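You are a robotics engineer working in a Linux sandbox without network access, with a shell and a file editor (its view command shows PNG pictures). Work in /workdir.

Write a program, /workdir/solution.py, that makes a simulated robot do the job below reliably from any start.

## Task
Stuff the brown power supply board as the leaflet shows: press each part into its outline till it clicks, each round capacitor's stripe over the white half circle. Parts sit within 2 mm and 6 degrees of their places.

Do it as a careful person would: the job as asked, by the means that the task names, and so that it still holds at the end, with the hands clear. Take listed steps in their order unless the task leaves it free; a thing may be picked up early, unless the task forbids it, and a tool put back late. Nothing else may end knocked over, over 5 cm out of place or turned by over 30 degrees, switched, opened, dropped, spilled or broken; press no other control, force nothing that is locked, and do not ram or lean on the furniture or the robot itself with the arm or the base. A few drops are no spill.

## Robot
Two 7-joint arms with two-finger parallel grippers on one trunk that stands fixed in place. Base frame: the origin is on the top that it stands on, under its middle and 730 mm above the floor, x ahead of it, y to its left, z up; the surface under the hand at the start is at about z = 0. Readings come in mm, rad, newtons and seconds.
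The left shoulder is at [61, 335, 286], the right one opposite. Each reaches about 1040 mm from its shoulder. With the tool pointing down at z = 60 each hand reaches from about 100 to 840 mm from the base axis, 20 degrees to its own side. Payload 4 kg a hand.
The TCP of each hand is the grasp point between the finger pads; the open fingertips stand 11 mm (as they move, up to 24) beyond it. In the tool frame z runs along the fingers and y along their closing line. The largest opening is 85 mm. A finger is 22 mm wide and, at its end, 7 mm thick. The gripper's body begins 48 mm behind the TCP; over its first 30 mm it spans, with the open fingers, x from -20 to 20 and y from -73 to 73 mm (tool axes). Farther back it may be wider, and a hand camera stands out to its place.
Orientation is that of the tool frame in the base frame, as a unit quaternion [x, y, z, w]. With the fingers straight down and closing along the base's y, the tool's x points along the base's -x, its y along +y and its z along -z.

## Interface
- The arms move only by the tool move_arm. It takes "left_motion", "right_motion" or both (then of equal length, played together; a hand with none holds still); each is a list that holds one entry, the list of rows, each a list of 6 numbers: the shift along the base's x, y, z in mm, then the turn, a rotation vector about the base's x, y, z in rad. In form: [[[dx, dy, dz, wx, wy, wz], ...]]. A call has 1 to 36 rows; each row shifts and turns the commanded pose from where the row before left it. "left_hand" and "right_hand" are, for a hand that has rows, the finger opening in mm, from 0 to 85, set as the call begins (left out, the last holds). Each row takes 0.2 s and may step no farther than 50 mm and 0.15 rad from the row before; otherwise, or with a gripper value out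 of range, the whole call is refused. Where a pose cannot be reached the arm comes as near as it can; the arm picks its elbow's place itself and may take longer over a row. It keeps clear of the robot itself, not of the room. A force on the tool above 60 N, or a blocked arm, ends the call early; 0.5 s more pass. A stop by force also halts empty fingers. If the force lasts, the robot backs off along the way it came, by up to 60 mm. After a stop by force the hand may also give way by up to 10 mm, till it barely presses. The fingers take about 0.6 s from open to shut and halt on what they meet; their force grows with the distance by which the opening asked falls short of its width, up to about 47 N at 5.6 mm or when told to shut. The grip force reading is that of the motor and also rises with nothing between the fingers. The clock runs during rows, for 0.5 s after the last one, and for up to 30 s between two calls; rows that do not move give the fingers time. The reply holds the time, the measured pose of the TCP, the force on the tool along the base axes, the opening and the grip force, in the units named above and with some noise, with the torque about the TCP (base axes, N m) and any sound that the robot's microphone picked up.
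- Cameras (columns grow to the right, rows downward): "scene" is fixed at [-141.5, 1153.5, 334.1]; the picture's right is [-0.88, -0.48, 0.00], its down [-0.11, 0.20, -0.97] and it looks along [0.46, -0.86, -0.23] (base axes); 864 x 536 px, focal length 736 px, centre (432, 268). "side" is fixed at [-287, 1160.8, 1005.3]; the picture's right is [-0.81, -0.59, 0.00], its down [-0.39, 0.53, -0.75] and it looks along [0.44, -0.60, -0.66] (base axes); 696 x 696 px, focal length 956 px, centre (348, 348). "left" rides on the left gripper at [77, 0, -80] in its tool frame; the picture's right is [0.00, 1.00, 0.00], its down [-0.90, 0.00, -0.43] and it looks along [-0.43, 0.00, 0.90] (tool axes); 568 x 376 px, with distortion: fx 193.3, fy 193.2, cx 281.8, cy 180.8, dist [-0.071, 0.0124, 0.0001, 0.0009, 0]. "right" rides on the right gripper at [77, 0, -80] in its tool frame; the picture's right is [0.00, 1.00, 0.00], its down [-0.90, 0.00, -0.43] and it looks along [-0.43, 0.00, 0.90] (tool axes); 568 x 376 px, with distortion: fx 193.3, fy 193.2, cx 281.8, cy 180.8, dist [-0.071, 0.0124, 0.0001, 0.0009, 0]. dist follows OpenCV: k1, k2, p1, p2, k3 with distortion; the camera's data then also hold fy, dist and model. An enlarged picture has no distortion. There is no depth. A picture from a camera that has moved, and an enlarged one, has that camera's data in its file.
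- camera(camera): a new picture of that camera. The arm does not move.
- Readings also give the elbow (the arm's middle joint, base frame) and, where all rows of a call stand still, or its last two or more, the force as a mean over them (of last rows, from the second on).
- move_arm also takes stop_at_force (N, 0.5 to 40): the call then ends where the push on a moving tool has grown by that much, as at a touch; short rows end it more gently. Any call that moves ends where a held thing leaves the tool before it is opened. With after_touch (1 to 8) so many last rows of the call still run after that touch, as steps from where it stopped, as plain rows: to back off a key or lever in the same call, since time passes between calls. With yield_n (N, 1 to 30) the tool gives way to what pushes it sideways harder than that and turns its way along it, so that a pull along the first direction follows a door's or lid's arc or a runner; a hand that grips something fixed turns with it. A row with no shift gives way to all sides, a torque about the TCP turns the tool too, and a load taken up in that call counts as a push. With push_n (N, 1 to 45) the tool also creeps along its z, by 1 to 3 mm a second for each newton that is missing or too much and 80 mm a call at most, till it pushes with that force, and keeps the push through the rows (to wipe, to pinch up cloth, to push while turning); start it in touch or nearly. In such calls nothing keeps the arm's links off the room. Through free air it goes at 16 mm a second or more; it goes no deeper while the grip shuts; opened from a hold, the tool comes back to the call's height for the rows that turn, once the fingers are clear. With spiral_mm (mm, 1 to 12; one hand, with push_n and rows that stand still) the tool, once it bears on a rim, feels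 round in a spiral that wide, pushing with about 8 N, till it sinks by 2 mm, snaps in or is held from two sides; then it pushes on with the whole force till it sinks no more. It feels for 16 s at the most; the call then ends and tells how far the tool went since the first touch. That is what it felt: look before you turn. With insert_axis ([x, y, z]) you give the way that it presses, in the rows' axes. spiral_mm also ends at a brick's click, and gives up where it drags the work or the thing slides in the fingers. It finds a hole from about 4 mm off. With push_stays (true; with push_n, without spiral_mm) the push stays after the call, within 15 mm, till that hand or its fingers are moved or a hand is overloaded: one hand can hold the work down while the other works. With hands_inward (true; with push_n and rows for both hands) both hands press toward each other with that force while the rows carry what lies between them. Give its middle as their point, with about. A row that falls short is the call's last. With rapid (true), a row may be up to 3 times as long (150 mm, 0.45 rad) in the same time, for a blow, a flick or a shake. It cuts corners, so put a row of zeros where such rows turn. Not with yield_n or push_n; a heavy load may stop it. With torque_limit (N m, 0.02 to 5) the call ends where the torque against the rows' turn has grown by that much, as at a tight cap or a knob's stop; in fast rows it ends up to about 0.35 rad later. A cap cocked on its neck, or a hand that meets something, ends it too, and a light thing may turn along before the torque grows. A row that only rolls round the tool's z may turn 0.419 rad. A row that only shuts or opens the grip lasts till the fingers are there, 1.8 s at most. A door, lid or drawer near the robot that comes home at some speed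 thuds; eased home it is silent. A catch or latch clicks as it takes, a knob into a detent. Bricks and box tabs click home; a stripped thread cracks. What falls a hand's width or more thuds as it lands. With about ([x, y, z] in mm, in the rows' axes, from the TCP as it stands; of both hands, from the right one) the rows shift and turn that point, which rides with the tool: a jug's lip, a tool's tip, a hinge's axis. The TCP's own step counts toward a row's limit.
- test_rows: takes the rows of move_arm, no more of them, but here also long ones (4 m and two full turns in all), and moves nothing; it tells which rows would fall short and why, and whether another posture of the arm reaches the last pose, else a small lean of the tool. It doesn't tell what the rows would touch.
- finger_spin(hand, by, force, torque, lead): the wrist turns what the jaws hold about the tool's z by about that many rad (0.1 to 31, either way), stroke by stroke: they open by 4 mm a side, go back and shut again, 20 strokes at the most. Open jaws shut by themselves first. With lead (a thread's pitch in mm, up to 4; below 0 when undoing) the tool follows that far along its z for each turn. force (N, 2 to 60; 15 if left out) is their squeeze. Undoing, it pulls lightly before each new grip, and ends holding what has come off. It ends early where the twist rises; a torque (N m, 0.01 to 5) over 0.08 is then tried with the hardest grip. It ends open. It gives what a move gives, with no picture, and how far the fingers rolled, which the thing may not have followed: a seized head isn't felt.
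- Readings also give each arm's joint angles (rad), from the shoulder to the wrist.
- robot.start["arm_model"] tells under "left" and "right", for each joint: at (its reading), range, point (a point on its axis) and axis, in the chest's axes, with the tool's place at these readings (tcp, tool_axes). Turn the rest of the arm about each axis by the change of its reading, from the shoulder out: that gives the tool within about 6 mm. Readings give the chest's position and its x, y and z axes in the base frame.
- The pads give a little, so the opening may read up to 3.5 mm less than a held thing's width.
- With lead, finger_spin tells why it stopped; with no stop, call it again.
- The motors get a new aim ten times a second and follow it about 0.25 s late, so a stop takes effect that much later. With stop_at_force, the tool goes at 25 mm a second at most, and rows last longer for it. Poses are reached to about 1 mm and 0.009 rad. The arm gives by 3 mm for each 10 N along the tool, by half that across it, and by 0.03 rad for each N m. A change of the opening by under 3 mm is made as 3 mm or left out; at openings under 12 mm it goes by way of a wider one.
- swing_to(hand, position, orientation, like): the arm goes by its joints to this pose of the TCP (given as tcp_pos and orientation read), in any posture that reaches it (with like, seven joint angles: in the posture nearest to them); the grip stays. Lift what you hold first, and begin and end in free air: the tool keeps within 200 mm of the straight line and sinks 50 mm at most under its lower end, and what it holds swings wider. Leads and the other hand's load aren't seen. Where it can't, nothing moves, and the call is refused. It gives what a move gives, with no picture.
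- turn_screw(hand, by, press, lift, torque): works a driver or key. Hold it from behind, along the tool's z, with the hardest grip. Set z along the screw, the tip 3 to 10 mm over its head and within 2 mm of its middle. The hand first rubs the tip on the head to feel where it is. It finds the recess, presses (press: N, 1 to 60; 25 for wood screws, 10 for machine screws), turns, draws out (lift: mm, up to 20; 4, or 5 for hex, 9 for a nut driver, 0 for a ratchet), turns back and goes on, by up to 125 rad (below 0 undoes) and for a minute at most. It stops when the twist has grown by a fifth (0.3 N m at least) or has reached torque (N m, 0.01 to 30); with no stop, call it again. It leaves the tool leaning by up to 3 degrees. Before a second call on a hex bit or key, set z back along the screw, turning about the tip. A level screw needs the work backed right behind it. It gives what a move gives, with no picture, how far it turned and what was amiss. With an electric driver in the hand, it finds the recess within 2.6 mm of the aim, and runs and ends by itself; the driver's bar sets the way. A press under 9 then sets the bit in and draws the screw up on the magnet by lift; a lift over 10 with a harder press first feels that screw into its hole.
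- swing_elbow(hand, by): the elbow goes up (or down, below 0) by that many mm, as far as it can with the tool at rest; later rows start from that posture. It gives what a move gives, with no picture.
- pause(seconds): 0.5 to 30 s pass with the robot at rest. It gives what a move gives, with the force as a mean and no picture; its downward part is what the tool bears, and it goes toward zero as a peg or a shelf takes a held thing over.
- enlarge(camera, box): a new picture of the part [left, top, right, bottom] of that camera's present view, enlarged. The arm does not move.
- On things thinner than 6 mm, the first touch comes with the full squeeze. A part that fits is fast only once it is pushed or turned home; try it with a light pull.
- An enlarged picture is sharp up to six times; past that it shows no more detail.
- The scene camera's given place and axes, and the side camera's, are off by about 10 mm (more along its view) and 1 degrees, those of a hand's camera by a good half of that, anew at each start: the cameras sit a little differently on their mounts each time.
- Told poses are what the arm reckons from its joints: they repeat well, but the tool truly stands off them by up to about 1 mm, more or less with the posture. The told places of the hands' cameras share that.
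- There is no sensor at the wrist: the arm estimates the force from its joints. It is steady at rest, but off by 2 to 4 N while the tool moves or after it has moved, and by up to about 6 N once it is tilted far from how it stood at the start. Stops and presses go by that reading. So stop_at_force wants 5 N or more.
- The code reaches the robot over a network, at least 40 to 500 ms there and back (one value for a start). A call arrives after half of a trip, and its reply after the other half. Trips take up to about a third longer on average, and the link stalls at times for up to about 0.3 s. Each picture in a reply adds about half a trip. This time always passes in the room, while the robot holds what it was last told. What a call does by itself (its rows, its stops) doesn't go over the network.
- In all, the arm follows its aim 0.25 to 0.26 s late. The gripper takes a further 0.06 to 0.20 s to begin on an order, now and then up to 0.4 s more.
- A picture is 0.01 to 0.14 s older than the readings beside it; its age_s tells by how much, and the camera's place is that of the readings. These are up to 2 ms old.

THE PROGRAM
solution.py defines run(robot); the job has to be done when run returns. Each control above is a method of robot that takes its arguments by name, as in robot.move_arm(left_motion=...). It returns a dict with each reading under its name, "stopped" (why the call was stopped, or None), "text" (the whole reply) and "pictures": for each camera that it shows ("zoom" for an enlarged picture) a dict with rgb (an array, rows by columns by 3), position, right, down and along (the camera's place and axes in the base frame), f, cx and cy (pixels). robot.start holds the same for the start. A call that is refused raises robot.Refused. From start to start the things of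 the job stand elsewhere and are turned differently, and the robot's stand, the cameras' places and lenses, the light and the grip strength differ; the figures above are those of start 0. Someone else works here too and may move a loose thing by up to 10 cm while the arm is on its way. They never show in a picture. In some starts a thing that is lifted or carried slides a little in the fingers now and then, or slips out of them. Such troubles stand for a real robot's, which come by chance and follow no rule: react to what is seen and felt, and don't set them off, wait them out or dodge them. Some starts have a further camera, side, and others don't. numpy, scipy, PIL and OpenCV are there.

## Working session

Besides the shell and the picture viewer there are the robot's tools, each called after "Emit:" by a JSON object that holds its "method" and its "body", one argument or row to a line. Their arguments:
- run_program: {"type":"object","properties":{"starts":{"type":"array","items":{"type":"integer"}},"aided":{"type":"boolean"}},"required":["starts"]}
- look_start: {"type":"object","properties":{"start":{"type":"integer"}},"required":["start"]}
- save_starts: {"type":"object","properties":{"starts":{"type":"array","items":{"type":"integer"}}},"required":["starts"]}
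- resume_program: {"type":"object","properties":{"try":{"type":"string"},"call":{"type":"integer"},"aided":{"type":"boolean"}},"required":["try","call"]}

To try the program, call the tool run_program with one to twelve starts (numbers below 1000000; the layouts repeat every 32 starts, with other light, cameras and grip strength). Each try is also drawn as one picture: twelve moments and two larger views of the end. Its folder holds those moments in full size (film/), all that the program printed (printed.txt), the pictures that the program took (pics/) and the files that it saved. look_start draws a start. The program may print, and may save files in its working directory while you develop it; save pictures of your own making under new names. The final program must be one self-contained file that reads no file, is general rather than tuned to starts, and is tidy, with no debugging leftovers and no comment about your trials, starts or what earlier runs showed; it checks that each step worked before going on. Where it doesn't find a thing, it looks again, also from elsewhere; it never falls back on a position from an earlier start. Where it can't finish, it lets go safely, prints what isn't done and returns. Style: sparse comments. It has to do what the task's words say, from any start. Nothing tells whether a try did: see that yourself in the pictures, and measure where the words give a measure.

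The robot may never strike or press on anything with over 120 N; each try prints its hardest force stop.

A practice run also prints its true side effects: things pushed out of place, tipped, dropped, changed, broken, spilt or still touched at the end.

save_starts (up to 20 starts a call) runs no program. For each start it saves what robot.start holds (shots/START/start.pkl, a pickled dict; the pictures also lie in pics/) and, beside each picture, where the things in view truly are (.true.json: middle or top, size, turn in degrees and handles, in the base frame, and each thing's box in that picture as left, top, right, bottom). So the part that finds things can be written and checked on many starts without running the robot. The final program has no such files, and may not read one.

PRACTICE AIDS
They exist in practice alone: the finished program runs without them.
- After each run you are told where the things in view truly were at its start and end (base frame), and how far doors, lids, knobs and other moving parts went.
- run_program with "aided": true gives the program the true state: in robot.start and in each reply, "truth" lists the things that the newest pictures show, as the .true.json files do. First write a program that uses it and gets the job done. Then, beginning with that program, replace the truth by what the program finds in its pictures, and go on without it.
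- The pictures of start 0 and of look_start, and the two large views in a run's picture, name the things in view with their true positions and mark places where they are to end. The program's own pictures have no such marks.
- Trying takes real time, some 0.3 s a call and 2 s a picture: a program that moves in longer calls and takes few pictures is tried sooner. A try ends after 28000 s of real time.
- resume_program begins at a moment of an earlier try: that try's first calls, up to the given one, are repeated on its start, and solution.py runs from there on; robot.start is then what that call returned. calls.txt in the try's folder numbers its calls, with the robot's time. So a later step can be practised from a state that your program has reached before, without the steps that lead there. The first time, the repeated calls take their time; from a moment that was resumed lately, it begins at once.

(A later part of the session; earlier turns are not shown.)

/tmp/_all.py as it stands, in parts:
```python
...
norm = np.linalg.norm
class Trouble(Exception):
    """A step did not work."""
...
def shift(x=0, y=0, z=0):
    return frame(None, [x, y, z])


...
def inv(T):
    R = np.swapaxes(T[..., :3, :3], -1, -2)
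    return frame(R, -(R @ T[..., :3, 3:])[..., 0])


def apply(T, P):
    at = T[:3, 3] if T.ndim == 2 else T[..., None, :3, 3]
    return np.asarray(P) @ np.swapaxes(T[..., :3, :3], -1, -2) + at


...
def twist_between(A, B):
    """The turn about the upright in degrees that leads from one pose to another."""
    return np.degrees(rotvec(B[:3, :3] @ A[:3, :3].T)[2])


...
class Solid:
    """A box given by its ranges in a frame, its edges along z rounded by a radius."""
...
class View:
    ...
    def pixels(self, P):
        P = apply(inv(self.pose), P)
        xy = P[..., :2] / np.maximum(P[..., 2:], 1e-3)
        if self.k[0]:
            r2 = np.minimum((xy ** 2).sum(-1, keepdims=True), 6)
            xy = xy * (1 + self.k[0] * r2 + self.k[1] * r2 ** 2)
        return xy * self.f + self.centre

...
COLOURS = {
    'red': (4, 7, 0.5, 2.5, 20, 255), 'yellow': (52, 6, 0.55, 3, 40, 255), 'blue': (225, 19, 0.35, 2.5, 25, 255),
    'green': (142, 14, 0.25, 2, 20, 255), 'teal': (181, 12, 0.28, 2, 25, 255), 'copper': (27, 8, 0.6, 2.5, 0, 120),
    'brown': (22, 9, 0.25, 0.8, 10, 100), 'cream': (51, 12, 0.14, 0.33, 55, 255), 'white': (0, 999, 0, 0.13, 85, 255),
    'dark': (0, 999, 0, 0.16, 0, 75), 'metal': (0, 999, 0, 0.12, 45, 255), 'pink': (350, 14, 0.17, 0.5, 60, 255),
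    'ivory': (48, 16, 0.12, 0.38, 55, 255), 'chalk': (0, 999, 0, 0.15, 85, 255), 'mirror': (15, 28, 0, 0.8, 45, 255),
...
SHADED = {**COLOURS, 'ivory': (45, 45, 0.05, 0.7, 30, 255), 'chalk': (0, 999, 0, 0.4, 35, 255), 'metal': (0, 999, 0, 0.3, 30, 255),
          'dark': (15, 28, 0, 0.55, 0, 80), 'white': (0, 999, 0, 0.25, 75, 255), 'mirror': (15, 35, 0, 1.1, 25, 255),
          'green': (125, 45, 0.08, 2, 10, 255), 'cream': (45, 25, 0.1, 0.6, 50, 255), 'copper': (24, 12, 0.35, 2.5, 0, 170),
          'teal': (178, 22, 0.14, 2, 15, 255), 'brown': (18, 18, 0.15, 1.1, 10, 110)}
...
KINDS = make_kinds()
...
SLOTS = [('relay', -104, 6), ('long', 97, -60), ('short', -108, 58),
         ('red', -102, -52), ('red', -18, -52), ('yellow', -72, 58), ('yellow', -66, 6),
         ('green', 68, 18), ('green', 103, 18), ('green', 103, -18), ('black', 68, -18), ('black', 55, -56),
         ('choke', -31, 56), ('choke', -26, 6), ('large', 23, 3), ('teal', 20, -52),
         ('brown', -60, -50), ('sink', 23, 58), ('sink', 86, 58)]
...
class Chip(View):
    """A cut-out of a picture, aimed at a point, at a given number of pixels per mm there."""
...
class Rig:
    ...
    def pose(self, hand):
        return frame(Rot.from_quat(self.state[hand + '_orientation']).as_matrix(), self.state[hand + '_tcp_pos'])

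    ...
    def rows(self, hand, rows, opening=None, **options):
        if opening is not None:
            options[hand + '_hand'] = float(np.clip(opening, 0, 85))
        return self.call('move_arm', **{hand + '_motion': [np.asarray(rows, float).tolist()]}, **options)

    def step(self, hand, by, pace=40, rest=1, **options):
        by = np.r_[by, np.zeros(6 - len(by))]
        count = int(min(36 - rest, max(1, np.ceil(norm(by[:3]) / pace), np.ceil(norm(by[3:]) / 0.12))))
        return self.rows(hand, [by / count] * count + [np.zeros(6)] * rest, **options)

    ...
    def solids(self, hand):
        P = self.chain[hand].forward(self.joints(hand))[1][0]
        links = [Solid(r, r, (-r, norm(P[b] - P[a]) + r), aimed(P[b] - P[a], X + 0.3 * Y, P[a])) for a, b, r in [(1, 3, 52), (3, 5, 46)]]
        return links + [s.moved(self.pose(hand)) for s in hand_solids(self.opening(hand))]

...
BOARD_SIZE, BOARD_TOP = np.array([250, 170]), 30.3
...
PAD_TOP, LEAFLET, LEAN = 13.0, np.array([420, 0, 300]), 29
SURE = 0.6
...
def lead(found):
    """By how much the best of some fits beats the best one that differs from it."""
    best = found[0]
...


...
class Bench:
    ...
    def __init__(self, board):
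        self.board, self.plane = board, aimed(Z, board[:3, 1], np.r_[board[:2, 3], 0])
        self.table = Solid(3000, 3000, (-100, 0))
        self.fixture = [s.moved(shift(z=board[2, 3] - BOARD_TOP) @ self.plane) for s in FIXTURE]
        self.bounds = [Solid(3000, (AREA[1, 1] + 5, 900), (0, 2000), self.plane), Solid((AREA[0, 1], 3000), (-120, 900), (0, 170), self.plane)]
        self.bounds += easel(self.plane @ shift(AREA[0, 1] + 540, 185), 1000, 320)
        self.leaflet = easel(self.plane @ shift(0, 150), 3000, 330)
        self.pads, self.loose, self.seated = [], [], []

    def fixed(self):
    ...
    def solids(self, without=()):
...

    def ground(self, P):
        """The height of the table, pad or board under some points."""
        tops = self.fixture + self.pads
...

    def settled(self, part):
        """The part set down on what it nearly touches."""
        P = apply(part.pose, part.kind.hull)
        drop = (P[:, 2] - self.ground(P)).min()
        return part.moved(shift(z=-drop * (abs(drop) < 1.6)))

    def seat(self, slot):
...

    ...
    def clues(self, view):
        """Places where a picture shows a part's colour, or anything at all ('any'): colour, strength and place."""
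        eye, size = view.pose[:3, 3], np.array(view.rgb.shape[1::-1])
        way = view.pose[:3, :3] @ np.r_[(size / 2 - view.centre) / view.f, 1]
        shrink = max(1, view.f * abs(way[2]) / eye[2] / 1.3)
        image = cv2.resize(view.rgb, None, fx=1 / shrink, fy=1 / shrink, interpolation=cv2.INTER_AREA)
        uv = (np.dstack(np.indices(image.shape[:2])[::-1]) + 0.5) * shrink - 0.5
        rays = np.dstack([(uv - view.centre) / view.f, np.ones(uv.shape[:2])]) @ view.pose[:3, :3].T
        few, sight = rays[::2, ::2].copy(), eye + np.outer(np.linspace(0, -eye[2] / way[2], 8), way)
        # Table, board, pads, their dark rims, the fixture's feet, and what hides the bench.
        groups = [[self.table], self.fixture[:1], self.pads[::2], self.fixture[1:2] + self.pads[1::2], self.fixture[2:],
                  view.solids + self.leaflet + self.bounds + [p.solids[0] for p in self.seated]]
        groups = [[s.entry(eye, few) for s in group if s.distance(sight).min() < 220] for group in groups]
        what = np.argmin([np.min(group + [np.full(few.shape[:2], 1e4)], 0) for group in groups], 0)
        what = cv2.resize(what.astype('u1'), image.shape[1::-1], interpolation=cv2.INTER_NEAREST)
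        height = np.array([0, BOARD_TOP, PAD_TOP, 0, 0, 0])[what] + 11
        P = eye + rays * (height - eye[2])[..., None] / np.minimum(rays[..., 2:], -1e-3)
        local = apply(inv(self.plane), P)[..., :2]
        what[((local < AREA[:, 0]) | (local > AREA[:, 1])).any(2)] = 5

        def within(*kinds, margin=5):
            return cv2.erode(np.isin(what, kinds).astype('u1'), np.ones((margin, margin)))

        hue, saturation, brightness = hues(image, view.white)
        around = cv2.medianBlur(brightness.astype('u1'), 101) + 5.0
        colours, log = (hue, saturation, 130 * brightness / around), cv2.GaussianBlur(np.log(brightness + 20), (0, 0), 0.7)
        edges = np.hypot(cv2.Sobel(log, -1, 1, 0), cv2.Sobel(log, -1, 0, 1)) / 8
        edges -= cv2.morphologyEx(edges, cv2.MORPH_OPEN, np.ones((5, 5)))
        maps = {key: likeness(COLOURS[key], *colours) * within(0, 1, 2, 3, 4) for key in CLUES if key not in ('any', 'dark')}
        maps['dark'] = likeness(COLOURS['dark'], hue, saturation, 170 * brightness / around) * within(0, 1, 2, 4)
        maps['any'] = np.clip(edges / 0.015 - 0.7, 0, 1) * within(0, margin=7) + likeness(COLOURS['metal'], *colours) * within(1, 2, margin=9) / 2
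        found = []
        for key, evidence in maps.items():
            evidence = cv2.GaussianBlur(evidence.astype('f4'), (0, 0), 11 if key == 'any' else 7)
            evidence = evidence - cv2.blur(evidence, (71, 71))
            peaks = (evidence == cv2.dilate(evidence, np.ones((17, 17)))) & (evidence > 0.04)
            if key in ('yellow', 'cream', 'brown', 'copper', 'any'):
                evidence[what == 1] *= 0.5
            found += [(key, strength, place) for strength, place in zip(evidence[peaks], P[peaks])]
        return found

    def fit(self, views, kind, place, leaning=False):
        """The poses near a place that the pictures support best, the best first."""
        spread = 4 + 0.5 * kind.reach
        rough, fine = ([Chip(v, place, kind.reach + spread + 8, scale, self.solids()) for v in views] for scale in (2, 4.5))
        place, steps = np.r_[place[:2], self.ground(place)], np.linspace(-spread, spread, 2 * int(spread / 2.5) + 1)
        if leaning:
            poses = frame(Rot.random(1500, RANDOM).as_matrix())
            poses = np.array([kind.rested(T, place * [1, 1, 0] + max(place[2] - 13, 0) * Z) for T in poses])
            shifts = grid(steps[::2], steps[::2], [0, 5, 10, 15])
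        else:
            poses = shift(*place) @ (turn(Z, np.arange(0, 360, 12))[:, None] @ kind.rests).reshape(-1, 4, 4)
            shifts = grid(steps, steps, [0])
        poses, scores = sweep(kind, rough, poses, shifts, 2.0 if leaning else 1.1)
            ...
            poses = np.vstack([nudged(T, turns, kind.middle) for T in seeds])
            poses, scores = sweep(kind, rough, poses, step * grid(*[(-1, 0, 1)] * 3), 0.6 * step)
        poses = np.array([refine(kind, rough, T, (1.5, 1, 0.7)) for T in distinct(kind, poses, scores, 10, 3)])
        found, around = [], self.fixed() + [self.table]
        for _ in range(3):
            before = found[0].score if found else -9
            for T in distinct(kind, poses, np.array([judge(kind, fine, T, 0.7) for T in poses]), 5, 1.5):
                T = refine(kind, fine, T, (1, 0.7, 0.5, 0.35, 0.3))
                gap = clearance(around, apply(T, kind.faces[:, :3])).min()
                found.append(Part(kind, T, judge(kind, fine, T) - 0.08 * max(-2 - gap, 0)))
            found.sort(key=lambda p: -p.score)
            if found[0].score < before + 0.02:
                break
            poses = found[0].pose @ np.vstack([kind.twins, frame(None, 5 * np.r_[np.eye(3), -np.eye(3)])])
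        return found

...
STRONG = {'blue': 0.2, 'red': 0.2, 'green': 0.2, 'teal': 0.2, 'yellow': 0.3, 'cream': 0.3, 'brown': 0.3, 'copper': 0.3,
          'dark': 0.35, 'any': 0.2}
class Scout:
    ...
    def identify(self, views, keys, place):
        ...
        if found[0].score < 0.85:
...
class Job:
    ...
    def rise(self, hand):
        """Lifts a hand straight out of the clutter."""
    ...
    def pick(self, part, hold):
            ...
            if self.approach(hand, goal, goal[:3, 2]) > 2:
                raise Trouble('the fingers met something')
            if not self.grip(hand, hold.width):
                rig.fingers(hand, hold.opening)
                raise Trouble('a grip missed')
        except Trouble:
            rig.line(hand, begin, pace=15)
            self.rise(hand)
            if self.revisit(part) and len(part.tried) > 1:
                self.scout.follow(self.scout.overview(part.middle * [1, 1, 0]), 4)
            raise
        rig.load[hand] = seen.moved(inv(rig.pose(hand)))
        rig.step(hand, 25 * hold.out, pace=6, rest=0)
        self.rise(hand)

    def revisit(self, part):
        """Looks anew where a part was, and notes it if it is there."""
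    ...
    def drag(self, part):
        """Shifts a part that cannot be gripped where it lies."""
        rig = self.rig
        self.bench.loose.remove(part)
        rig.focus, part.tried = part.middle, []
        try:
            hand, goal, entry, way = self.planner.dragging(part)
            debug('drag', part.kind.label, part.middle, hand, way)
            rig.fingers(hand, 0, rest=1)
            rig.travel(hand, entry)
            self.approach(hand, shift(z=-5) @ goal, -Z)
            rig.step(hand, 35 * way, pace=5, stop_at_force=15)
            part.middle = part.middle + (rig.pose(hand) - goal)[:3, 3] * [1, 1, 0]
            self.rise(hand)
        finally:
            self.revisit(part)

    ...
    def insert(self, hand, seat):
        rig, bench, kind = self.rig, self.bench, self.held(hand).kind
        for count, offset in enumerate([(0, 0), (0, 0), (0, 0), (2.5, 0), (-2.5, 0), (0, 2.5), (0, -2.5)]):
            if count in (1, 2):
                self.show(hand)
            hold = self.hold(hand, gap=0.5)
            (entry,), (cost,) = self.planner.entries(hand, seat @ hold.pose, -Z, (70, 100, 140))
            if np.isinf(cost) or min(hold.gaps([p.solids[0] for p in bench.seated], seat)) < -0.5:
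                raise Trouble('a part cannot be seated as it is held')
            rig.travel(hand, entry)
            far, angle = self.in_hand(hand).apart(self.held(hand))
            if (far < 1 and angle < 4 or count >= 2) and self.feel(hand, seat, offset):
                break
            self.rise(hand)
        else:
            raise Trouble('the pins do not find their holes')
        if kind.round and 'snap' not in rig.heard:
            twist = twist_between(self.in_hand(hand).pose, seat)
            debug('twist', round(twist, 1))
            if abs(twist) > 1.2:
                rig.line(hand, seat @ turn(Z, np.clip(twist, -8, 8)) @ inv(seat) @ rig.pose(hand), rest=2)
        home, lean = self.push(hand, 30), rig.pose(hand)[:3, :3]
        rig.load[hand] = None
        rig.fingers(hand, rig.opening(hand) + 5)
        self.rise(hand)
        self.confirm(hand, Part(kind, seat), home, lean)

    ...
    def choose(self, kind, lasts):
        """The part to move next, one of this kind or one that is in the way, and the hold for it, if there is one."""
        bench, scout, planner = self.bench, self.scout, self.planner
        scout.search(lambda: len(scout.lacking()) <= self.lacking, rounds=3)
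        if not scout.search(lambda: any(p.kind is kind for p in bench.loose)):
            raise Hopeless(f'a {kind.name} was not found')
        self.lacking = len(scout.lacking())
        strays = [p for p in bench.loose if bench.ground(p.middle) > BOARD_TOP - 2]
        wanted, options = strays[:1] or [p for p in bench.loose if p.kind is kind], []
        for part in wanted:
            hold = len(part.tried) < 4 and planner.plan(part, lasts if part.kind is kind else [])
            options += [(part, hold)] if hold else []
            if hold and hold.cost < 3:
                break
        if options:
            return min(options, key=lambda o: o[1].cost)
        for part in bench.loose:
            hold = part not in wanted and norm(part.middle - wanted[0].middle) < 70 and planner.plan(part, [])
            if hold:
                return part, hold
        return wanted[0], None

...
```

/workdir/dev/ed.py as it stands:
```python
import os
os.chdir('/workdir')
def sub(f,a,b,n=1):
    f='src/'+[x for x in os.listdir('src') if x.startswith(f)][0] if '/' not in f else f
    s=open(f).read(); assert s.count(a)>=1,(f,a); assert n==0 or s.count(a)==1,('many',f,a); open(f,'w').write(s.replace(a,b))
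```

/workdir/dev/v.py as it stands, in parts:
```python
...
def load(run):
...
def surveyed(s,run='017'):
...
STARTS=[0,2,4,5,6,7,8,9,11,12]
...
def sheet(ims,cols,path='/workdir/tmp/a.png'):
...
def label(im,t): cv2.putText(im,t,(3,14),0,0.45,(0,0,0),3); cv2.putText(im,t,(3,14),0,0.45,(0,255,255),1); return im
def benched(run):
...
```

```bash
cd /workdir && grep -n -A14 "seated False" runs/022*/log.txt | grep -v "inspect clue" | cut -c12-170 | head -60; grep -h "push" runs/022*/log.txt | grep snap | awk -F'[][]' '{split($4,a," "); printf "%s ", a[3]}'
```

```text
art0/log.txt:368:seated False score -0.37 [ 1.89  1.9  -0.34] 0.4 #1458
art0/log.txt-369-inspect revisit ['brown'] [270.92 369.52  50.29] brown score 0.84 lead 0.12 3 [276.62 373.58  52.95] [ 0.16 -0.23  0.96] 3277
art0/log.txt-370-TROUBLE 3277 a part did not click home
art0/log.txt-371-== ('brown', -60, -50) 3280 brown [276.62 373.58  52.95] left seat cost 0.8 w 25.0 gap 4.5 [ 1. -0.  0.] down [-0.4  -0.08 -0.91]
art0/log.txt-372-hover score 0.71 [-0.18 -0.06  0.1 ] 0.2 #1476
art0/log.txt-373-approach left [-0.33  0.26 -0.16] 0.32 [ 0.2 -1.8 -2.1] False
art0/log.txt-374-grip left 25.0 25.2 46.5 [ 0.5 -1.3 -2.1]
art0/log.txt-375-measure left 1 score 0.85 lead 0.01 [ 0.34 -0.08 -0.01] 2.5 #1487
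art0/log.txt-376-measure left 2 score 0.85 lead 0.08 [ 0.73 -0.1   0.37] 1.7 #1492
art0/log.txt-377-load left score 0.98 [0.1 0.1] [-0.08  0.08 -0.01] #1494
art0/log.txt-378-approach left [-0.96 -0.81 -0.11] 0.46 [ 0.7 -0.6 -1.2] False
art0/log.txt-379-spiral [-0.6  -0.84  1.19] [ 1.  -1.8 -0.9] ['first touch: [-2.1, 0.4, -3.2]']  hand): it sank and bears again, or is held from two sid 
art0/log.txt-380- push [ 0.4  0.2 -0.3] [-0.7  0.2  5.3] [ 0.   0.  -2.2] None 
art0/log.txt-381- push [ 0.4 -0.6 -1.4] [ 0.6 -0.8  8.4] [-0.56 -0.17 -4.17] None heard: snap
art0/log.txt-382-seated True score 0.90 [-0.61 -0.13  0.29] 0.4 #1503

art1/log.txt:401:seated False score 0.49 [0.04 0.33 0.16] 0.2 #1521
art1/log.txt-402-approach right [-0.22 -0.73 -5.79] 0.0 [0.1 0.3 1. ] True
art1/log.txt-403- push [ 0.1  0.2 -0.7] [-0.3 -0.9  3.8] [ 0.   0.  -2.2] None 
art1/log.txt-404- push [ 0.   0.3 -0.8] [-0.5 -0.9  6.7] [-0.2  -0.47 -4.37] None 
art1/log.txt-405- push [ 0.1  0.4 -0.8] [-0.8 -1.7  8.9] [-0.47 -1.28 -7.3 ] None 
art1/log.txt-406- push [ 0.   0.1 -0.9] [-0.7 -0.7 13.4] [ -0.99  -2.66 -11.32] None 
art1/log.txt-407- push [ 0.1 -0.1 -1. ] [-0.3  0.1 17.4] [ -1.53  -3.93 -15.6 ] None 
art1/log.txt-408- push [ 0.2 -0.4 -1.1] [-0.5  1.4 22.6] [ -2.11  -5.12 -20.21] None 
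art1/log.txt-409- push [ 0.4 -0.4 -1.3] [-1.2 -0.3 27.4] [ -2.77  -5.99 -24.86] None 
art1/log.txt-410- push [-0.1 -0.4 -2.3] [-0.1 -0.9 31.4] [ -3.65  -7.18 -29.59] None heard: snap
art1/log.txt-411-== ('sink', 86, 58) 3434 sink [323.74 143.95   7.5 ] right move cost 4.6 w 40.0 gap 4.5 [-1. -0.  0.] down [ 0.43  0.25 -0.87]
art1/log.txt-412-hover score 0.14 [0.22 0.5  0.08] 0.3 #1540
art1/log.txt-413-inspect revisit ['sink'] [323.74 143.95   7.5 ] sink score 0.93 lead 0.05 3 [326.48 145.57   7.5 ] [ 0.  1. -0.] 3476
art1/log.txt-414-TROUBLE 3476 a part does not lie as it did
art1/log.txt-415-== ('sink', 86, 58) 3479 sink [326.48 145.57   7.5 ] left give cost 1.9 w 40.0 gap 4.5 [1. 0. 0.] down [ 0.  0. -1.]

art3/log.txt:368:seated False score 0.36 [-0.2  -0.4   0.03] 0.2 #1335
art3/log.txt-369-inspect revisit ['sink'] [380.45 224.1   46.34] sink score 0.40 lead 0.03 3 [380.12 223.66  47.39] [-0.   -0.01  1.  ] 2534
art3/log.txt-370-TROUBLE 2534 a part did not click home

art6/log.txt:216:seated False score 0.56 [0.19 0.15 0.14] 0.2 #1224 err [ 0.2  0.2 -0.4]
art6/log.txt-217-approach left [-0.03  0.41 -4.34] 0.0 [-1.   1.3  1.3] True
art6/log.txt-218-== ('green', 103, 18) 2180 green [ 507.53 -243.55    8.01] right give cost 1.6 w 16.0 gap 4.5 [-0.1 -1.   0. ] down [ 0.  0. -1.]
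art6/log.txt-219-hover score 1.09 [0.03 0.53 0.  ] 0.2 #1236 err [-0.7  1.1  0. ]
art6/log.txt-220-approach right [ 0.47  0.32 -0.3 ] 0.2 [ 0.8 -1.3  0.4] False
art6/log.txt-221-grip right 16.0 16.0 36.0 [ 0.  -0.5  0.9]
art6/log.txt-222-measure right 1 score 0.51 lead 0.25 [ 0.32 -0.48 -0.4 ] 0.6 #1246 err [0.6 0.4 0.3]
art6/log.txt-223-measure right 2 score 0.55 lead 0.22 [-0.11  0.08  0.17] 0.3 #1250 err [0.4 0.5 0.5]
art6/log.txt-224-measure right 3 score 0.61 lead 0.25 [-0.06 -0.03  0.08] 0.1 #1255 err [0.4 0.5 0.5]
art6/log.txt-225-measure right 4 score 0.64 lead 0.33 [ 0.    0.07 -0.1 ] 0.2 #1261 err [0.5 0.5 0.3]
art6/log.txt-226-approach left [0.02 0.72 0.29] 0.2 [-0.5  0.3  1.3] False
art6/log.txt-227-grip left 16.1 15.6 35.6 [-0.3 -0.4  1.5]
art6/log.txt-228-measure left 1 score 0.45 lead 0.16 [0.06 0.54 0.73] 0.3 #1270 err [0.5 0.4 0.8]
art6/log.txt-229-measure left 2 score 0.56 lead 0.19 [-0.31  0.42  0.32] 1.2 #1275 err [0.3 0.9 0.5]
art6/log.txt-230-measure left 3 score 0.59 lead 0.24 [-0.21  0.32  0.39] 1.0 #1280 err [0.3 0.7 0.6]
23.1 12.2 8.6 10.3 11.2 15.5 19.1 9.5 11.4 9.8 9.4 10. 9.4 8.1 9.3 11.6 8.4 13.2 26.8 27.2 12.9 9.5 8.6 23.1 26.7 9.7 11.8 16.6 20.5 8.2 19.5 14.7 31.4 27.3 26.3 7.4 10.3 11.1 9.3 21.1 8.4 12.1 7.7 23.9 11. 5.5 22.5 7.4 9.7 25.7 27.1 25.5 11.2 14.5 8.9 3.7 21.1 19.6 13.2 11.5 10.2 14.2 9.6 10.6 25.1 12.3 19.6 18. 21.1 2.5 6.9 10. 6.2 12.6 13.5 8.9 16.2 13.8 20.2 12.2 8.5 26.4 12.1 13.3 25.5 27.7 28. 16.7 13.5 14.5 17.7 9.5 9.2 9.3 9.3 8.8 12.4 11.3 8.7 
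```

```bash
cd /workdir && export OMP_NUM_THREADS=1 OPENBLAS_NUM_THREADS=1 && grep -v -E "^ push|adjust|pad|leaflet" runs/023_start4/log.txt | grep -n -E "revisit|TROUBLE|==|seated|clue .* 4[0-9]\.[0-9] \[" | cut -c1-190 | head -30; cat > /tmp/t.py <<'E'
exec(open('/workdir/dev/v.py').read())
L=pickle.load(open('/tmp/v23.pkl','rb'))
print(type(L),len(L))
from collections import Counter
print(Counter((v.tag[:10]) for v in (L.values() if isinstance(L,dict) else L)))
E
python3 /tmp/t.py
```

```text
26:inspect revisit ['teal'] [146.3  -31.9    9.39] teal score -0.10 lead -0.10 2 [130.95 -35.88  19.96] [ 0.01  1.   -0.1 ] 824
30:inspect revisit ['green'] [464.3  520.3    8.07] green score -0.13 lead -0.13 2 [455.58 543.71   7.9 ] [-0.51  0.85  0.1 ] 851
34:inspect revisit ['sink'] [331.   599.5   11.29] sink score 1.07 lead 0.24 3 [336.4  572.02   8.48] [-0.2   0.98 -0.01] 888
40:== ('black', 68, -18) 1073 black [ 120.7  -118.43    6.28] left give cost 1.9 w 12.6 gap 4.5 [ 0.02 -1.    0.  ] down [ 0. -0. -1.]
54:seated True score 1.16 lead 0.25 [0.44 0.36 0.09] 179.9 twist 179.9 #582 err [ 0.4 -0.1  0.9]
55:inspect revisit ['black'] [252.93 191.54  40.79] black score 0.35 lead 0.05 3 [253.04 191.52  40.85] [-0.01 -0.01  1.  ] 1204
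56:TROUBLE 1204 a part did not click home as it should
59:inspect clue 2 any 0.51 215.5 317.1 41.3 ['sink', 'short', 'black', 'long'] [215.52 317.12  41.3 ] short score 0.37 lead 0.02 3 [214.19 322.79  28.47] [ 0.02 -0.63  0.78] 1302
65:== ('black', 68, -18) 1476 black [332.66 111.     6.29] right move cost 7.4 w 20.3 gap 4.5 [ 0.  0. -1.] down [ 0.    0.01 -1.  ]
70:inspect revisit ['black'] [380.    20.     6.25] black score 1.03 lead 0.32 3 [380.75  21.31   6.36] [ 0.97 -0.24 -0.01] 1537
71:== ('black', 68, -18) 1537 black [380.75  21.31   6.36] left give cost 2.0 w 12.6 gap 4.5 [-0.24 -0.97  0.  ] down [ 0.  0. -1.]
96:TROUBLE 1701 the pins do not find their holes
98:inspect revisit ['black'] [380.    20.    14.15] black score 0.94 lead 0.30 3 [376.4    2.72   6.32] [-0.98 -0.22  0.01] 1735
99:== ('black', 68, -18) 1735 black [376.4    2.72   6.32] left give cost 2.0 w 12.5 gap 4.5 [-0.22  0.98  0.  ] down [ 0. -0. -1.]
125:TROUBLE 1900 the pins do not find their holes
127:inspect revisit ['black'] [380.    20.    14.15] black score 1.00 lead 0.39 3 [385.46  38.61   6.21] [0.99 0.14 0.  ] 1935
128:== ('black', 68, -18) 1935 black [385.46  38.61   6.21] left give cost 2.1 w 12.5 gap 4.5 [ 0.14 -0.99  0.  ] down [ 0. -0. -1.]
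153:TROUBLE 2098 the pins do not find their holes
155:inspect revisit ['black'] [380.    20.    14.15] black score 0.99 lead 0.30 3 [385.14  38.42   6.26] [0.99 0.17 0.01] 2133
156:== ('black', 68, -18) 2133 black [385.14  38.42   6.26] left give cost 2.0 w 12.5 gap 4.5 [ 0.17 -0.99 -0.  ] down [ 0. -0. -1.]
181:TROUBLE 2297 the pins do not find their holes
183:inspect revisit ['black'] [380.    20.    14.15] black score 0.59 lead 0.06 3 [385.72  38.12   6.76] [0.8  0.6  0.06] 2333
185:== ('black', 68, -18) 2368 black [384.56  38.46   6.3 ] left give cost 1.9 w 12.6 gap 4.5 [-0. -1.  0.] down [ 0. -0. -1.]
210:TROUBLE 2533 the pins do not find their holes
212:inspect revisit ['black'] [380.    20.    14.15] black score 0.90 lead 0.29 3 [374.66   2.85   6.31] [-0.94  0.33  0.01] 2562
213:== ('black', 68, -18) 2562 black [374.66   2.85   6.31] left give cost 2.2 w 12.6 gap 4.5 [ 0.33  0.94 -0.  ] down [ 0. -0. -1.]
241:TROUBLE 2748 the pins do not find their holes
243:inspect revisit ['black'] [380.    20.    14.15] black score 1.02 lead 0.28 3 [384.73  38.61   6.27] [ 1.  0. -0.] 2784
244:== ('black', 68, -18) 2784 black [384.73  38.61   6.27] left give cost 1.9 w 12.6 gap 4.5 [ 0. -1.  0.] down [ 0. -0. -1.]
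269:TROUBLE 2944 the pins do not find their holes
<class 'list'> 60
Counter({'search': 36, 'clue 2 any': 6, 'clue 1 dar': 5, 'clue 3 dar': 5, 'revisit': 3, 'clue 4 dar': 3, 'clue 1 any': 2})
```

```bash
cd /workdir && export OMP_NUM_THREADS=1 OPENBLAS_NUM_THREADS=1 && cat > /tmp/t.py <<'E'
exec(open('/workdir/dev/v.py').read())
L=pickle.load(open('/tmp/v23.pkl','rb'))
b=benched('023_start4')
P=np.array([253,191.5,40])
ims=[]
for v in L:
    if v.tag!='search': continue
    uv=v.pixels(P)
    if (uv>0).all() and (uv<[568,376]).all():
        im=np.ascontiguousarray((255*(v.rgb[...,::-1]/255)**.8).astype('u1'))
        cv2.circle(im,tuple(int(x) for x in uv),30,(0,0,255),1)
        ims.append(label(im,'%d %s'%(v.n,(v.pose[:3,3]-P).round())))
print(len(ims)); sheet(ims[:4],2)
E
python3 /tmp/t.py
```

```text
5
```

View /workdir/tmp/a.png

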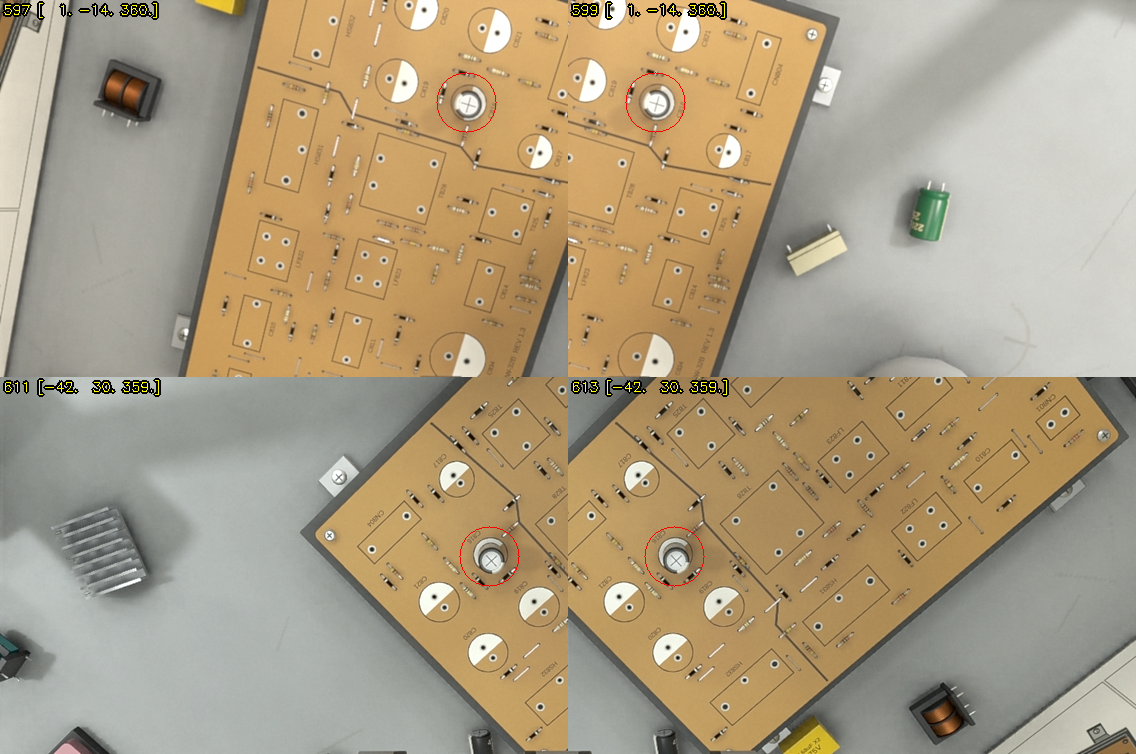

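```bash
cd /workdir && export OMP_NUM_THREADS=1 OPENBLAS_NUM_THREADS=1 && python3 - <<'E'
exec(open('dev/ed.py').read())
sub('f_',"""        self.pads, self.loose, self.seated = [], [], []
""","""        radii = [(slot, KINDS[slot[0]].high[0] + 1.5) for slot in SLOTS if KINDS[slot[0]].round]
        self.marks = [Solid(r, (-r, 1), (0, 0.1), self.seat(slot)) for slot, r in radii]
        self.pads, self.loose, self.seated = [], [], []
""")
sub('f_',"""        # Table, board, pads, their dark rims, the fixture's feet, and what hides the bench.
        groups = [[self.table], self.fixture[:1], self.pads[::2], self.fixture[1:2] + self.pads[1::2], self.fixture[2:],
                  view.solids + self.leaflet + self.bounds + [p.solids[0] for p in self.seated]]
""","""        # Table, board, pads, their dark rims, the fixture's feet, the white half circles, and what hides the bench.
        groups = [[self.table], self.fixture[:1], self.pads[::2], self.fixture[1:2] + self.pads[1::2], self.fixture[2:], self.marks,
                  view.solids + self.leaflet + self.bounds + [p.solids[0] for p in self.seated]]
""")
sub('f_',"np.array([0, BOARD_TOP, PAD_TOP, 0, 0, 0])[what]","np.array([0, BOARD_TOP, PAD_TOP, 0, 0, BOARD_TOP, 0])[what]")
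sub('f_',".any(2)] = 5\n",".any(2)] = 6\n")
sub('f_',"within(0, 1, 2, 3, 4) for key","within(0, 1, 2, 3, 4, 5) for key")
sub('f_',"* within(0, 1, 2, 4)\n","* within(0, 1, 2, 4, 5)\n")
sub('f_',"""* within(1, 2, margin=9) / 2
""","""* within(2, margin=9) / 2
        if within(1).any():
            tint = np.log((image + 15.0) / (np.median(image[within(1) > 0], 0) + 15))
            odd = np.clip(norm(tint - np.clip(tint.mean(2, keepdims=True), -0.4, 0.4), axis=2) / 0.25 - 0.6, 0, 1) * within(1, margin=3)
            maps['any'] += 2 * cv2.morphologyEx(odd, cv2.MORPH_OPEN, np.ones((5, 5)))
""")
sub('f_',"""        spread = 4 + 0.5 * kind.reach
        rough, fine = ([Chip(v, place, kind.reach + spread + 8, scale, self.solids()) for v in views] for scale in (2, 4.5))
""","""        spread, on_board = 4 + 0.5 * kind.reach, self.on_board(place)
        palette, skin = (SHADED, kind.faces[kind.faces[:, 2] > 0]) if on_board else (COLOURS, kind.faces)
        rough, fine = ([Chip(v, place, kind.reach + spread + 8, scale, self.solids(), palette) for v in views] for scale in (2, 4.5))
""")
sub('f_',"apply(T, kind.faces[:, :3])).min()","apply(T, skin[:, :3])).min()")
sub('f_',"""    def settled(self, part):""","""    def on_board(self, place):
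        return self.ground(place) > BOARD_TOP - 2

    def settled(self, part):""")
sub('i_',"if bench.ground(p.middle) > BOARD_TOP - 2]","if bench.on_board(p.middle)]")
sub('i_',"""            self.revisit(part)
            raise Trouble('a part did not click home as it should')""","""            if not self.revisit(part) and seen.score > SURE:
                bench.loose.append(seen)
            raise Trouble('a part did not click home as it should')""")
sub('i_',"""        else:
            raise Trouble('the pins do not find their holes')""","""        else:
            self.lacking = 0
            raise Trouble('the pins do not find their holes')""")
sub('i_',"""            rig.step(hand, 35 * way, pace=5, stop_at_force=15)
            part.middle = part.middle + (rig.pose(hand) - goal)[:3, 3] * [1, 1, 0]
            self.rise(hand)
        finally:
            self.revisit(part)""","""            rig.rows(hand, np.zeros((4, 6)), push_n=7)
            rig.step(hand, 35 * way, pace=3, push_n=7, stop_at_force=20)
            moved = part.moved(shift(*(rig.pose(hand) - goal)[:2, 3]))
            self.rise(hand)
        finally:
            if not self.revisit(moved):
                self.revisit(part)""")
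sub('i_',"rig.focus, part.tried = part.middle, []","rig.focus, part.tried, moved = part.middle, [], part")
E
cat > /tmp/t.py <<'E'
exec(open('/workdir/dev/v.py').read())
L=pickle.load(open('/tmp/v23.pkl','rb'))
b=benched('023_start4')
P=np.array([253,191.5,40])
for v in L:
    if v.tag!='search': continue
    C=[(k,round(float(s/STRONG[k]),2),p.round()) for k,s,p in b.clues(v) if b.on_board(p) and s/STRONG[k]>0.25]
    if C: print(v.n,C)
V=[v for v in L if v.tag=='revisit']
f=Scout(None,b).identify(V,['black'],P); print(f[0].score,lead(f),f[0].middle,twist_between(f[0].pose,b.seat(SLOTS[10])))
for k in ('short','sink','choke','teal','long','brown'): print(k, round(Scout(None,b).identify(V,[k],P)[0].score,2), end=' ')
V=[v for v in L if v.tag=='clue 2 any 0.51 215.5 317.1 41.3']
print()
for k in KINDS: print(k, round(Scout(None,b).identify(V,[k],np.array([215.5,317.1,41.3]))[0].score,2), end=' ')
E
python3 /tmp/t.py
```

```text
596 [('yellow', 0.4, array([343., 151.,  41.])), ('yellow', 0.42, array([309., 145.,  41.])), ('yellow', 0.43, array([269., 144.,  41.])), ('yellow', 0.35, array([239., 143.,  41.])), ('yellow', 0.26, array([215., 142.,  41.])), ('yellow', 0.26, array([273., 172.,  41.])), ('yellow', 0.33, array([344., 210.,  41.])), ('brown', 0.28, array([333., 207.,  41.])), ('brown', 0.46, array([256., 184.,  41.])), ('copper', 0.34, array([330., 145.,  41.])), ('copper', 0.35, array([295., 143.,  41.])), ('copper', 0.43, array([268., 144.,  41.])), ('copper', 0.38, array([344., 168.,  41.])), ('copper', 0.32, array([232., 144.,  41.])), ('copper', 0.3, array([308., 180.,  41.])), ('copper', 0.41, array([342., 202.,  41.])), ('copper', 0.3, array([262., 186.,  41.]))]
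597 [('yellow', 0.3, array([267., 148.,  41.])), ('yellow', 0.31, array([274., 173.,  41.])), ('yellow', 0.28, array([344., 196.,  41.])), ('yellow', 0.34, array([345., 213.,  41.])), ('yellow', 0.35, array([344., 241.,  41.])), ('yellow', 0.37, array([344., 274.,  41.])), ('yellow', 0.34, array([345., 310.,  41.])), ('yellow', 0.39, array([344., 349.,  41.])), ('yellow', 0.37, array([197., 308.,  41.])), ('cream', 0.28, array([254., 157.,  41.])), ('cream', 0.3, array([215., 204.,  41.])), ('cream', 0.48, array([216., 311.,  41.])), ('brown', 0.4, array([261., 197.,  41.])), ('brown', 0.3, array([197., 267.,  41.])), ('brown', 0.26, array([194., 301.,  41.])), ('copper', 0.32, array([346., 171.,  41.])), ('copper', 0.36, array([267., 148.,  41.])), ('copper', 0.27, array([308., 181.,  41.])), ('copper', 0.27, array([298., 181.,  41.])), ('copper', 0.38, array([344., 202.,  41.])), ('copper', 0.3, array([266., 179.,  41.])), ('copper', 0.39, array([265., 203.,  41.])), ('copper', 0.35, array([345., 238.,  41.])), ('copper', 0.38, array([344., 257.,  41.])), ('copper', 0.39, array([345., 283.,  41.])), ('copper', 0.39, array([344., 304.,  41.])), ('copper', 0.39, array([236., 308.,  41.])), ('copper', 0.44, array([344., 362.,  41.])), ('copper', 0.61, array([195., 318.,  41.])), ('any', 0.38, array([257., 192.,  41.]))]
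598 [('yellow', 0.52, array([312., 146.,  41.])), ('yellow', 0.43, array([269., 144.,  41.])), ('yellow', 0.35, array([239., 143.,  41.])), ('yellow', 0.48, array([201., 145.,  41.])), ('yellow', 0.27, array([273., 172.,  41.])), ('brown', 0.47, array([257., 184.,  41.])), ('copper', 0.39, array([313., 144.,  41.])), ('copper', 0.38, array([298., 143.,  41.])), ('copper', 0.44, array([269., 144.,  41.])), ('copper', 0.34, array([232., 144.,  41.])), ('copper', 0.5, array([200., 146.,  41.])), ('copper', 0.39, array([302., 186.,  41.])), ('copper', 0.37, array([264., 186.,  41.]))]
599 [('yellow', 0.29, array([267., 149.,  41.])), ('yellow', 0.31, array([274., 173.,  41.])), ('yellow', 0.45, array([197., 151.,  41.])), ('yellow', 0.44, array([196., 195.,  41.])), ('yellow', 0.33, array([194., 221.,  41.])), ('yellow', 0.29, array([195., 247.,  41.])), ('yellow', 0.35, array([198., 303.,  41.])), ('cream', 0.31, array([254., 157.,  41.])), ('cream', 0.3, array([216., 204.,  41.])), ('cream', 0.47, array([216., 311.,  41.])), ('brown', 0.27, array([303., 159.,  41.])), ('brown', 0.4, array([261., 196.,  41.])), ('brown', 0.26, array([279., 211.,  41.])), ('brown', 0.36, array([196., 267.,  41.])), ('brown', 0.29, array([194., 305.,  41.])), ('copper', 0.38, array([267., 149.,  41.])), ('copper', 0.51, array([299., 178.,  41.])), ('copper', 0.47, array([196., 149.,  41.])), ('copper', 0.3, array([265., 179.,  41.])), ('copper', 0.37, array([195., 182.,  41.])), ('copper', 0.38, array([265., 203.,  41.])), ('copper', 0.48, array([195., 246.,  41.])), ('copper', 0.39, array([236., 308.,  41.])), ('copper', 0.62, array([195., 317.,  41.])), ('any', 0.33, array([257., 192.,  41.]))]
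610 [('yellow', 0.37, array([197., 297.,  41.])), ('yellow', 0.54, array([197., 197.,  41.])), ('brown', 0.4, array([198., 266.,  41.])), ('copper', 0.71, array([197., 297.,  41.])), ('copper', 0.5, array([195., 253.,  41.])), ('copper', 0.33, array([197., 197.,  41.]))]
611 [('yellow', 0.38, array([195., 200.,  41.])), ('yellow', 0.45, array([196., 154.,  41.])), ('yellow', 0.35, array([240., 144.,  41.])), ('yellow', 0.25, array([273., 175.,  41.])), ('yellow', 0.42, array([265., 146.,  41.])), ('yellow', 0.47, array([318., 146.,  41.])), ('yellow', 0.37, array([337., 166.,  41.])), ('cream', 0.36, array([215., 206.,  41.])), ('cream', 0.43, array([249., 195.,  41.])), ('cream', 0.38, array([286., 192.,  41.])), ('brown', 0.5, array([262., 200.,  41.])), ('brown', 0.3, array([282., 215.,  41.])), ('copper', 0.32, array([192., 246.,  41.])), ('copper', 0.3, array([195., 220.,  41.])), ('copper', 0.32, array([196., 198.,  41.])), ('copper', 0.51, array([198., 150.,  41.])), ('copper', 0.36, array([267., 204.,  41.])), ('copper', 0.38, array([233., 145.,  41.])), ('copper', 0.31, array([269., 180.,  41.])), ('copper', 0.5, array([266., 146.,  41.])), ('copper', 0.26, array([313., 188.,  41.])), ('copper', 0.28, array([298., 145.,  41.])), ('copper', 0.33, array([319., 147.,  41.])), ('copper', 0.35, array([339., 165.,  41.])), ('any', 0.7, array([257., 191.,  41.]))]
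612 [('yellow', 0.42, array([203., 372.,  41.])), ('yellow', 0.32, array([232., 373.,  41.])), ('yellow', 0.28, array([196., 313.,  41.])), ('yellow', 0.31, array([259., 372.,  41.])), ('yellow', 0.29, array([286., 373.,  41.])), ('yellow', 0.32, array([319., 373.,  41.])), ('yellow', 0.38, array([336., 373.,  41.])), ('yellow', 0.52, array([197., 197.,  41.])), ('yellow', 0.32, array([350., 360.,  41.])), ('cream', 0.54, array([217., 316.,  41.])), ('brown', 0.34, array([194., 319.,  41.])), ('brown', 0.38, array([197., 267.,  41.])), ('copper', 0.49, array([199., 371.,  41.])), ('copper', 0.61, array([196., 320.,  41.])), ('copper', 0.37, array([267., 372.,  41.])), ('copper', 0.49, array([195., 252.,  41.])), ('copper', 0.43, array([339., 370.,  41.])), ('copper', 0.27, array([203., 204.,  41.])), ('any', 0.28, array([193., 374.,  41.]))]
613 [('yellow', 0.26, array([194., 222.,  41.])), ('yellow', 0.4, array([338., 373.,  41.])), ('yellow', 0.35, array([195., 203.,  41.])), ('yellow', 0.39, array([346., 364.,  41.])), ('yellow', 0.31, array([345., 311.,  41.])), ('yellow', 0.35, array([344., 288.,  41.])), ('yellow', 0.25, array([241., 145.,  41.])), ('yellow', 0.25, array([274., 174.,  41.])), ('yellow', 0.3, array([344., 244.,  41.])), ('yellow', 0.42, array([266., 147.,  41.])), ('yellow', 0.26, array([344., 215.,  41.])), ('yellow', 0.47, array([317., 146.,  41.])), ('yellow', 0.29, array([336., 165.,  41.])), ('cream', 0.36, array([215., 205.,  41.])), ('cream', 0.45, array([249., 195.,  41.])), ('cream', 0.42, array([286., 192.,  41.])), ('cream', 0.26, array([288., 159.,  41.])), ('brown', 0.28, array([263., 260.,  41.])), ('brown', 0.5, array([262., 200.,  41.])), ('copper', 0.32, array([192., 246.,  41.])), ('copper', 0.29, array([195., 221.,  41.])), ('copper',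 0.51, array([343., 366.,  41.])), ('copper', 0.36, array([345., 319.,  41.])), ('copper', 0.35, array([267., 204.,  41.])), ('copper', 0.39, array([344., 266.,  41.])), ('copper', 0.32, array([269., 180.,  41.])), ('copper', 0.36, array([344., 243.,  41.])), ('copper', 0.49, array([266., 147.,  41.])), ('copper', 0.39, array([344., 206.,  41.])), ('copper', 0.32, array([318., 146.,  41.])), ('copper', 0.34, array([341., 169.,  41.])), ('any', 0.67, array([257., 191.,  41.]))]
618 [('yellow', 0.43, array([195., 194.,  41.])), ('yellow', 0.45, array([196., 147.,  41.])), ('yellow', 0.45, array([203., 138.,  41.])), ('yellow', 0.39, array([240., 137.,  41.])), ('yellow', 0.29, array([274., 168.,  41.])), ('yellow', 0.47, array([265., 139.,  41.])), ('yellow', 0.39, array([295., 138.,  41.])), ('cream', 0.29, array([215., 199.,  41.])), ('cream', 0.74, array([250., 187.,  41.])), ('brown', 0.53, array([258., 185.,  41.])), ('copper', 0.4, array([200., 138.,  41.])), ('copper', 0.33, array([263., 179.,  41.])), ('copper', 0.37, array([233., 138.,  41.])), ('copper', 0.32, array([267., 138.,  41.])), ('dark', 0.38, array([253., 192.,  41.])), ('any', 1.31, array([256., 195.,  41.]))]
619 [('yellow', 0.62, array([269., 139.,  41.])), ('yellow', 0.4, array([324., 137.,  41.])), ('yellow', 0.33, array([343., 144.,  41.])), ('cream', 0.33, array([284., 154.,  41.])), ('copper', 0.5, array([269., 138.,  41.])), ('copper', 0.33, array([337., 146.,  41.]))]
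623 [('yellow', 0.36, array([350., 267.,  41.])), ('yellow', 0.26, array([352., 314.,  41.])), ('yellow', 0.36, array([352., 363.,  41.])), ('copper', 0.41, array([350., 267.,  41.])), ('copper', 0.37, array([349., 320.,  41.])), ('copper', 0.4, array([347., 343.,  41.])), ('copper', 0.39, array([322., 364.,  41.]))]
625 [('yellow', 0.39, array([350., 153.,  41.])), ('yellow', 0.31, array([350., 183.,  41.])), ('yellow', 0.27, array([352., 217.,  41.])), ('yellow', 0.31, array([350., 245.,  41.])), ('yellow', 0.33, array([351., 278.,  41.])), ('yellow', 0.32, array([351., 295.,  41.])), ('yellow', 0.27, array([351., 313.,  41.])), ('yellow', 0.38, array([307., 147.,  41.])), ('yellow', 0.32, array([350., 341.,  41.])), ('yellow', 0.25, array([275., 176.,  41.])), ('yellow', 0.4, array([264., 148.,  41.])), ('cream', 0.3, array([293., 160.,  41.])), ('cream', 0.42, array([293., 194.,  41.])), ('brown', 0.3, array([312., 244.,  41.])), ('brown', 0.39, array([317., 369.,  41.])), ('brown', 0.25, array([296., 283.,  41.])), ('brown', 0.31, array([280., 214.,  41.])), ('copper', 0.47, array([346., 150.,  41.])), ('copper', 0.34, array([350., 208.,  41.])), ('copper', 0.37, array([350., 258.,  41.])), ('copper', 0.27, array([351., 287.,  41.])), ('copper', 0.36, array([350., 319.,  41.])), ('copper', 0.31, array([314., 183.,  41.])), ('copper', 0.48, array([305., 146.,  41.])), ('copper', 0.41, array([352., 360.,  41.])), ('copper', 0.26, array([311., 253.,  41.])), ('copper', 0.25, array([312., 279.,  41.])), ('copper', 0.33, array([272., 183.,  41.])), ('copper', 0.51, array([264., 147.,  41.]))]
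679 [('yellow', 0.38, array([335., 382.,  41.])), ('yellow', 0.3, array([316., 383.,  41.])), ('yellow', 0.28, array([283., 382.,  41.])), ('yellow', 0.55, array([220., 382.,  41.])), ('copper', 0.36, array([314., 373.,  41.])), ('copper', 0.32, array([284., 376.,  41.])), ('copper', 0.7, array([233., 378.,  41.])), ('copper', 0.38, array([333., 354.,  41.]))]
685 [('yellow', 0.42, array([352., 359.,  41.])), ('yellow', 0.5, array([352., 306.,  41.])), ('brown', 0.28, array([345., 327.,  41.])), ('copper', 0.77, array([350., 311.,  41.]))]
0.6833114042748782 0.01522320474507377 [252.69 191.51  40.77] -0.13622793464540767
short 0.19 sink 0.3 choke -0.39 teal -0.1 long 0.23 brown -0.2 
relay -0.08 long 0.36 short 0.41 red -0.08 yellow -0.07 green -0.08 black 0.1 choke -0.09 large -0.7 teal -0.08 brown -0.03 sink 0.21 
```

```bash
cd /workdir && export OMP_NUM_THREADS=1 OPENBLAS_NUM_THREADS=1 && python3 - <<'E'
exec(open('dev/ed.py').read())
sub('f_',"""            odd = np.clip(norm(tint - np.clip(tint.mean(2, keepdims=True), -0.4, 0.4), axis=2) / 0.25 - 0.6, 0, 1) * within(1, margin=3)
            maps['any'] += 2 * cv2.morphologyEx(odd, cv2.MORPH_OPEN, np.ones((5, 5)))
""","""            odd = np.clip(norm(tint - np.clip(tint.mean(2, keepdims=True), -0.4, 0.4), axis=2) / 0.25 - 0.6, 0, 1)
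            odd = cv2.morphologyEx(odd * within(1, margin=3), cv2.MORPH_OPEN, np.ones((5, 5)))
            maps = {key: np.where(np.isin(what, (1, 5)), odd * (1.5 if key == 'any' else image), image) for key, image in maps.items()}
""".replace("else image), image) for key, image in","else m), m) for key, m in"))
sub('f_',"""            if key in ('yellow', 'cream', 'brown', 'copper', 'any'):
                evidence[what == 1] *= 0.5
""","")
E
cat > /tmp/t.py <<'E'
exec(open('/workdir/dev/v.py').read())
L=pickle.load(open('/tmp/v23.pkl','rb'))
b=benched('023_start4')
for v in L:
    if v.tag!='search': continue
    C=[(k,round(float(s/STRONG[k]),2),*p[:2].astype(int).tolist()) for k,s,p in b.clues(v) if b.on_board(p) and s/STRONG[k]>0.35]
    if C: print(v.n,C)
debug=lambda *a:0
for s in STARTS:
    b,tiles,vs=surveyed(s,'020')
    C=[(k,round(float(s/STRONG[k]),2),*apply(inv(b.board),p)[:2].astype(int).tolist()) for v in tiles for k,s,p in b.clues(v) if b.on_board(p) and s/STRONG[k]>0.4]
    print('start',s,sorted(C,key=lambda c:-c[1])[:5])
E
python3 /tmp/t.py
```

```text
597 [('any', 0.57, 256, 192)]
599 [('any', 0.49, 256, 191)]
611 [('any', 1.05, 257, 191)]
612 [('any', 0.41, 193, 374)]
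613 [('any', 1.01, 257, 191)]
618 [('brown', 0.4, 255, 188), ('any', 0.37, 192, 136), ('any', 1.96, 255, 195)]
start 0 [('any', 2.87, -59, -57), ('any', 2.15, -59, -60), ('any', 0.6, -112, 77), ('any', 0.45, 106, 53)]
start 2 [('any', 3.21, -57, -57), ('any', 3.11, -64, -57)]
start 4 [('any', 0.5, 10, -10), ('any', 0.45, -118, 78), ('any', 0.4, 122, -78)]
start 5 [('any', 2.03, 100, 10), ('any', 2.02, 106, -25), ('any', 1.99, 73, 10), ('any', 1.95, 100, -25), ('any', 1.89, 107, 9)]
start 6 []
start 7 [('any', 2.41, 67, -19), ('any', 2.18, 106, 15), ('any', 2.13, 107, -25), ('any', 2.03, 107, 15), ('any', 1.97, 60, -61)]
start 8 []
start 9 [('any', 0.56, -112, 77), ('any', 0.45, -122, 73)]
start 11 [('any', 1.36, -62, -62), ('any', 0.82, -58, -63), ('any', 0.69, -68, -63), ('any', 0.55, 118, 76), ('any', 0.45, -108, 53)]
start 12 [('any', 0.5, 10, -10), ('any', 0.5, -118, 77)]
```

```bash
cd /workdir && export OMP_NUM_THREADS=1 OPENBLAS_NUM_THREADS=1 && python3 - <<'E'
exec(open('dev/ed.py').read())
sub('f_',"(0, 0.1), self.seat(slot))","(0, 1), self.seat(slot))")
E
python3 /tmp/t.py
```

```text
597 [('any', 0.57, 256, 192)]
599 [('any', 0.49, 256, 191)]
611 [('any', 1.05, 257, 191)]
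612 [('any', 0.41, 193, 374)]
613 [('any', 1.01, 257, 191)]
618 [('brown', 0.4, 255, 188), ('any', 0.37, 192, 136), ('any', 1.93, 256, 195)]
start 0 [('any', 0.6, -112, 77), ('any', 0.45, 106, 53)]
start 2 []
start 4 [('any', 0.5, 10, -10), ('any', 0.45, -118, 78), ('any', 0.4, 122, -78)]
start 5 []
start 6 []
start 7 [('any', 0.58, -115, 75), ('any', 0.41, -114, -80)]
start 8 []
start 9 [('any', 0.56, -112, 77), ('any', 0.45, -122, 73)]
start 11 [('any', 0.55, 118, 76), ('any', 0.44, -108, 53)]
start 12 [('any', 0.5, 10, -10), ('any', 0.5, -118, 77)]
```

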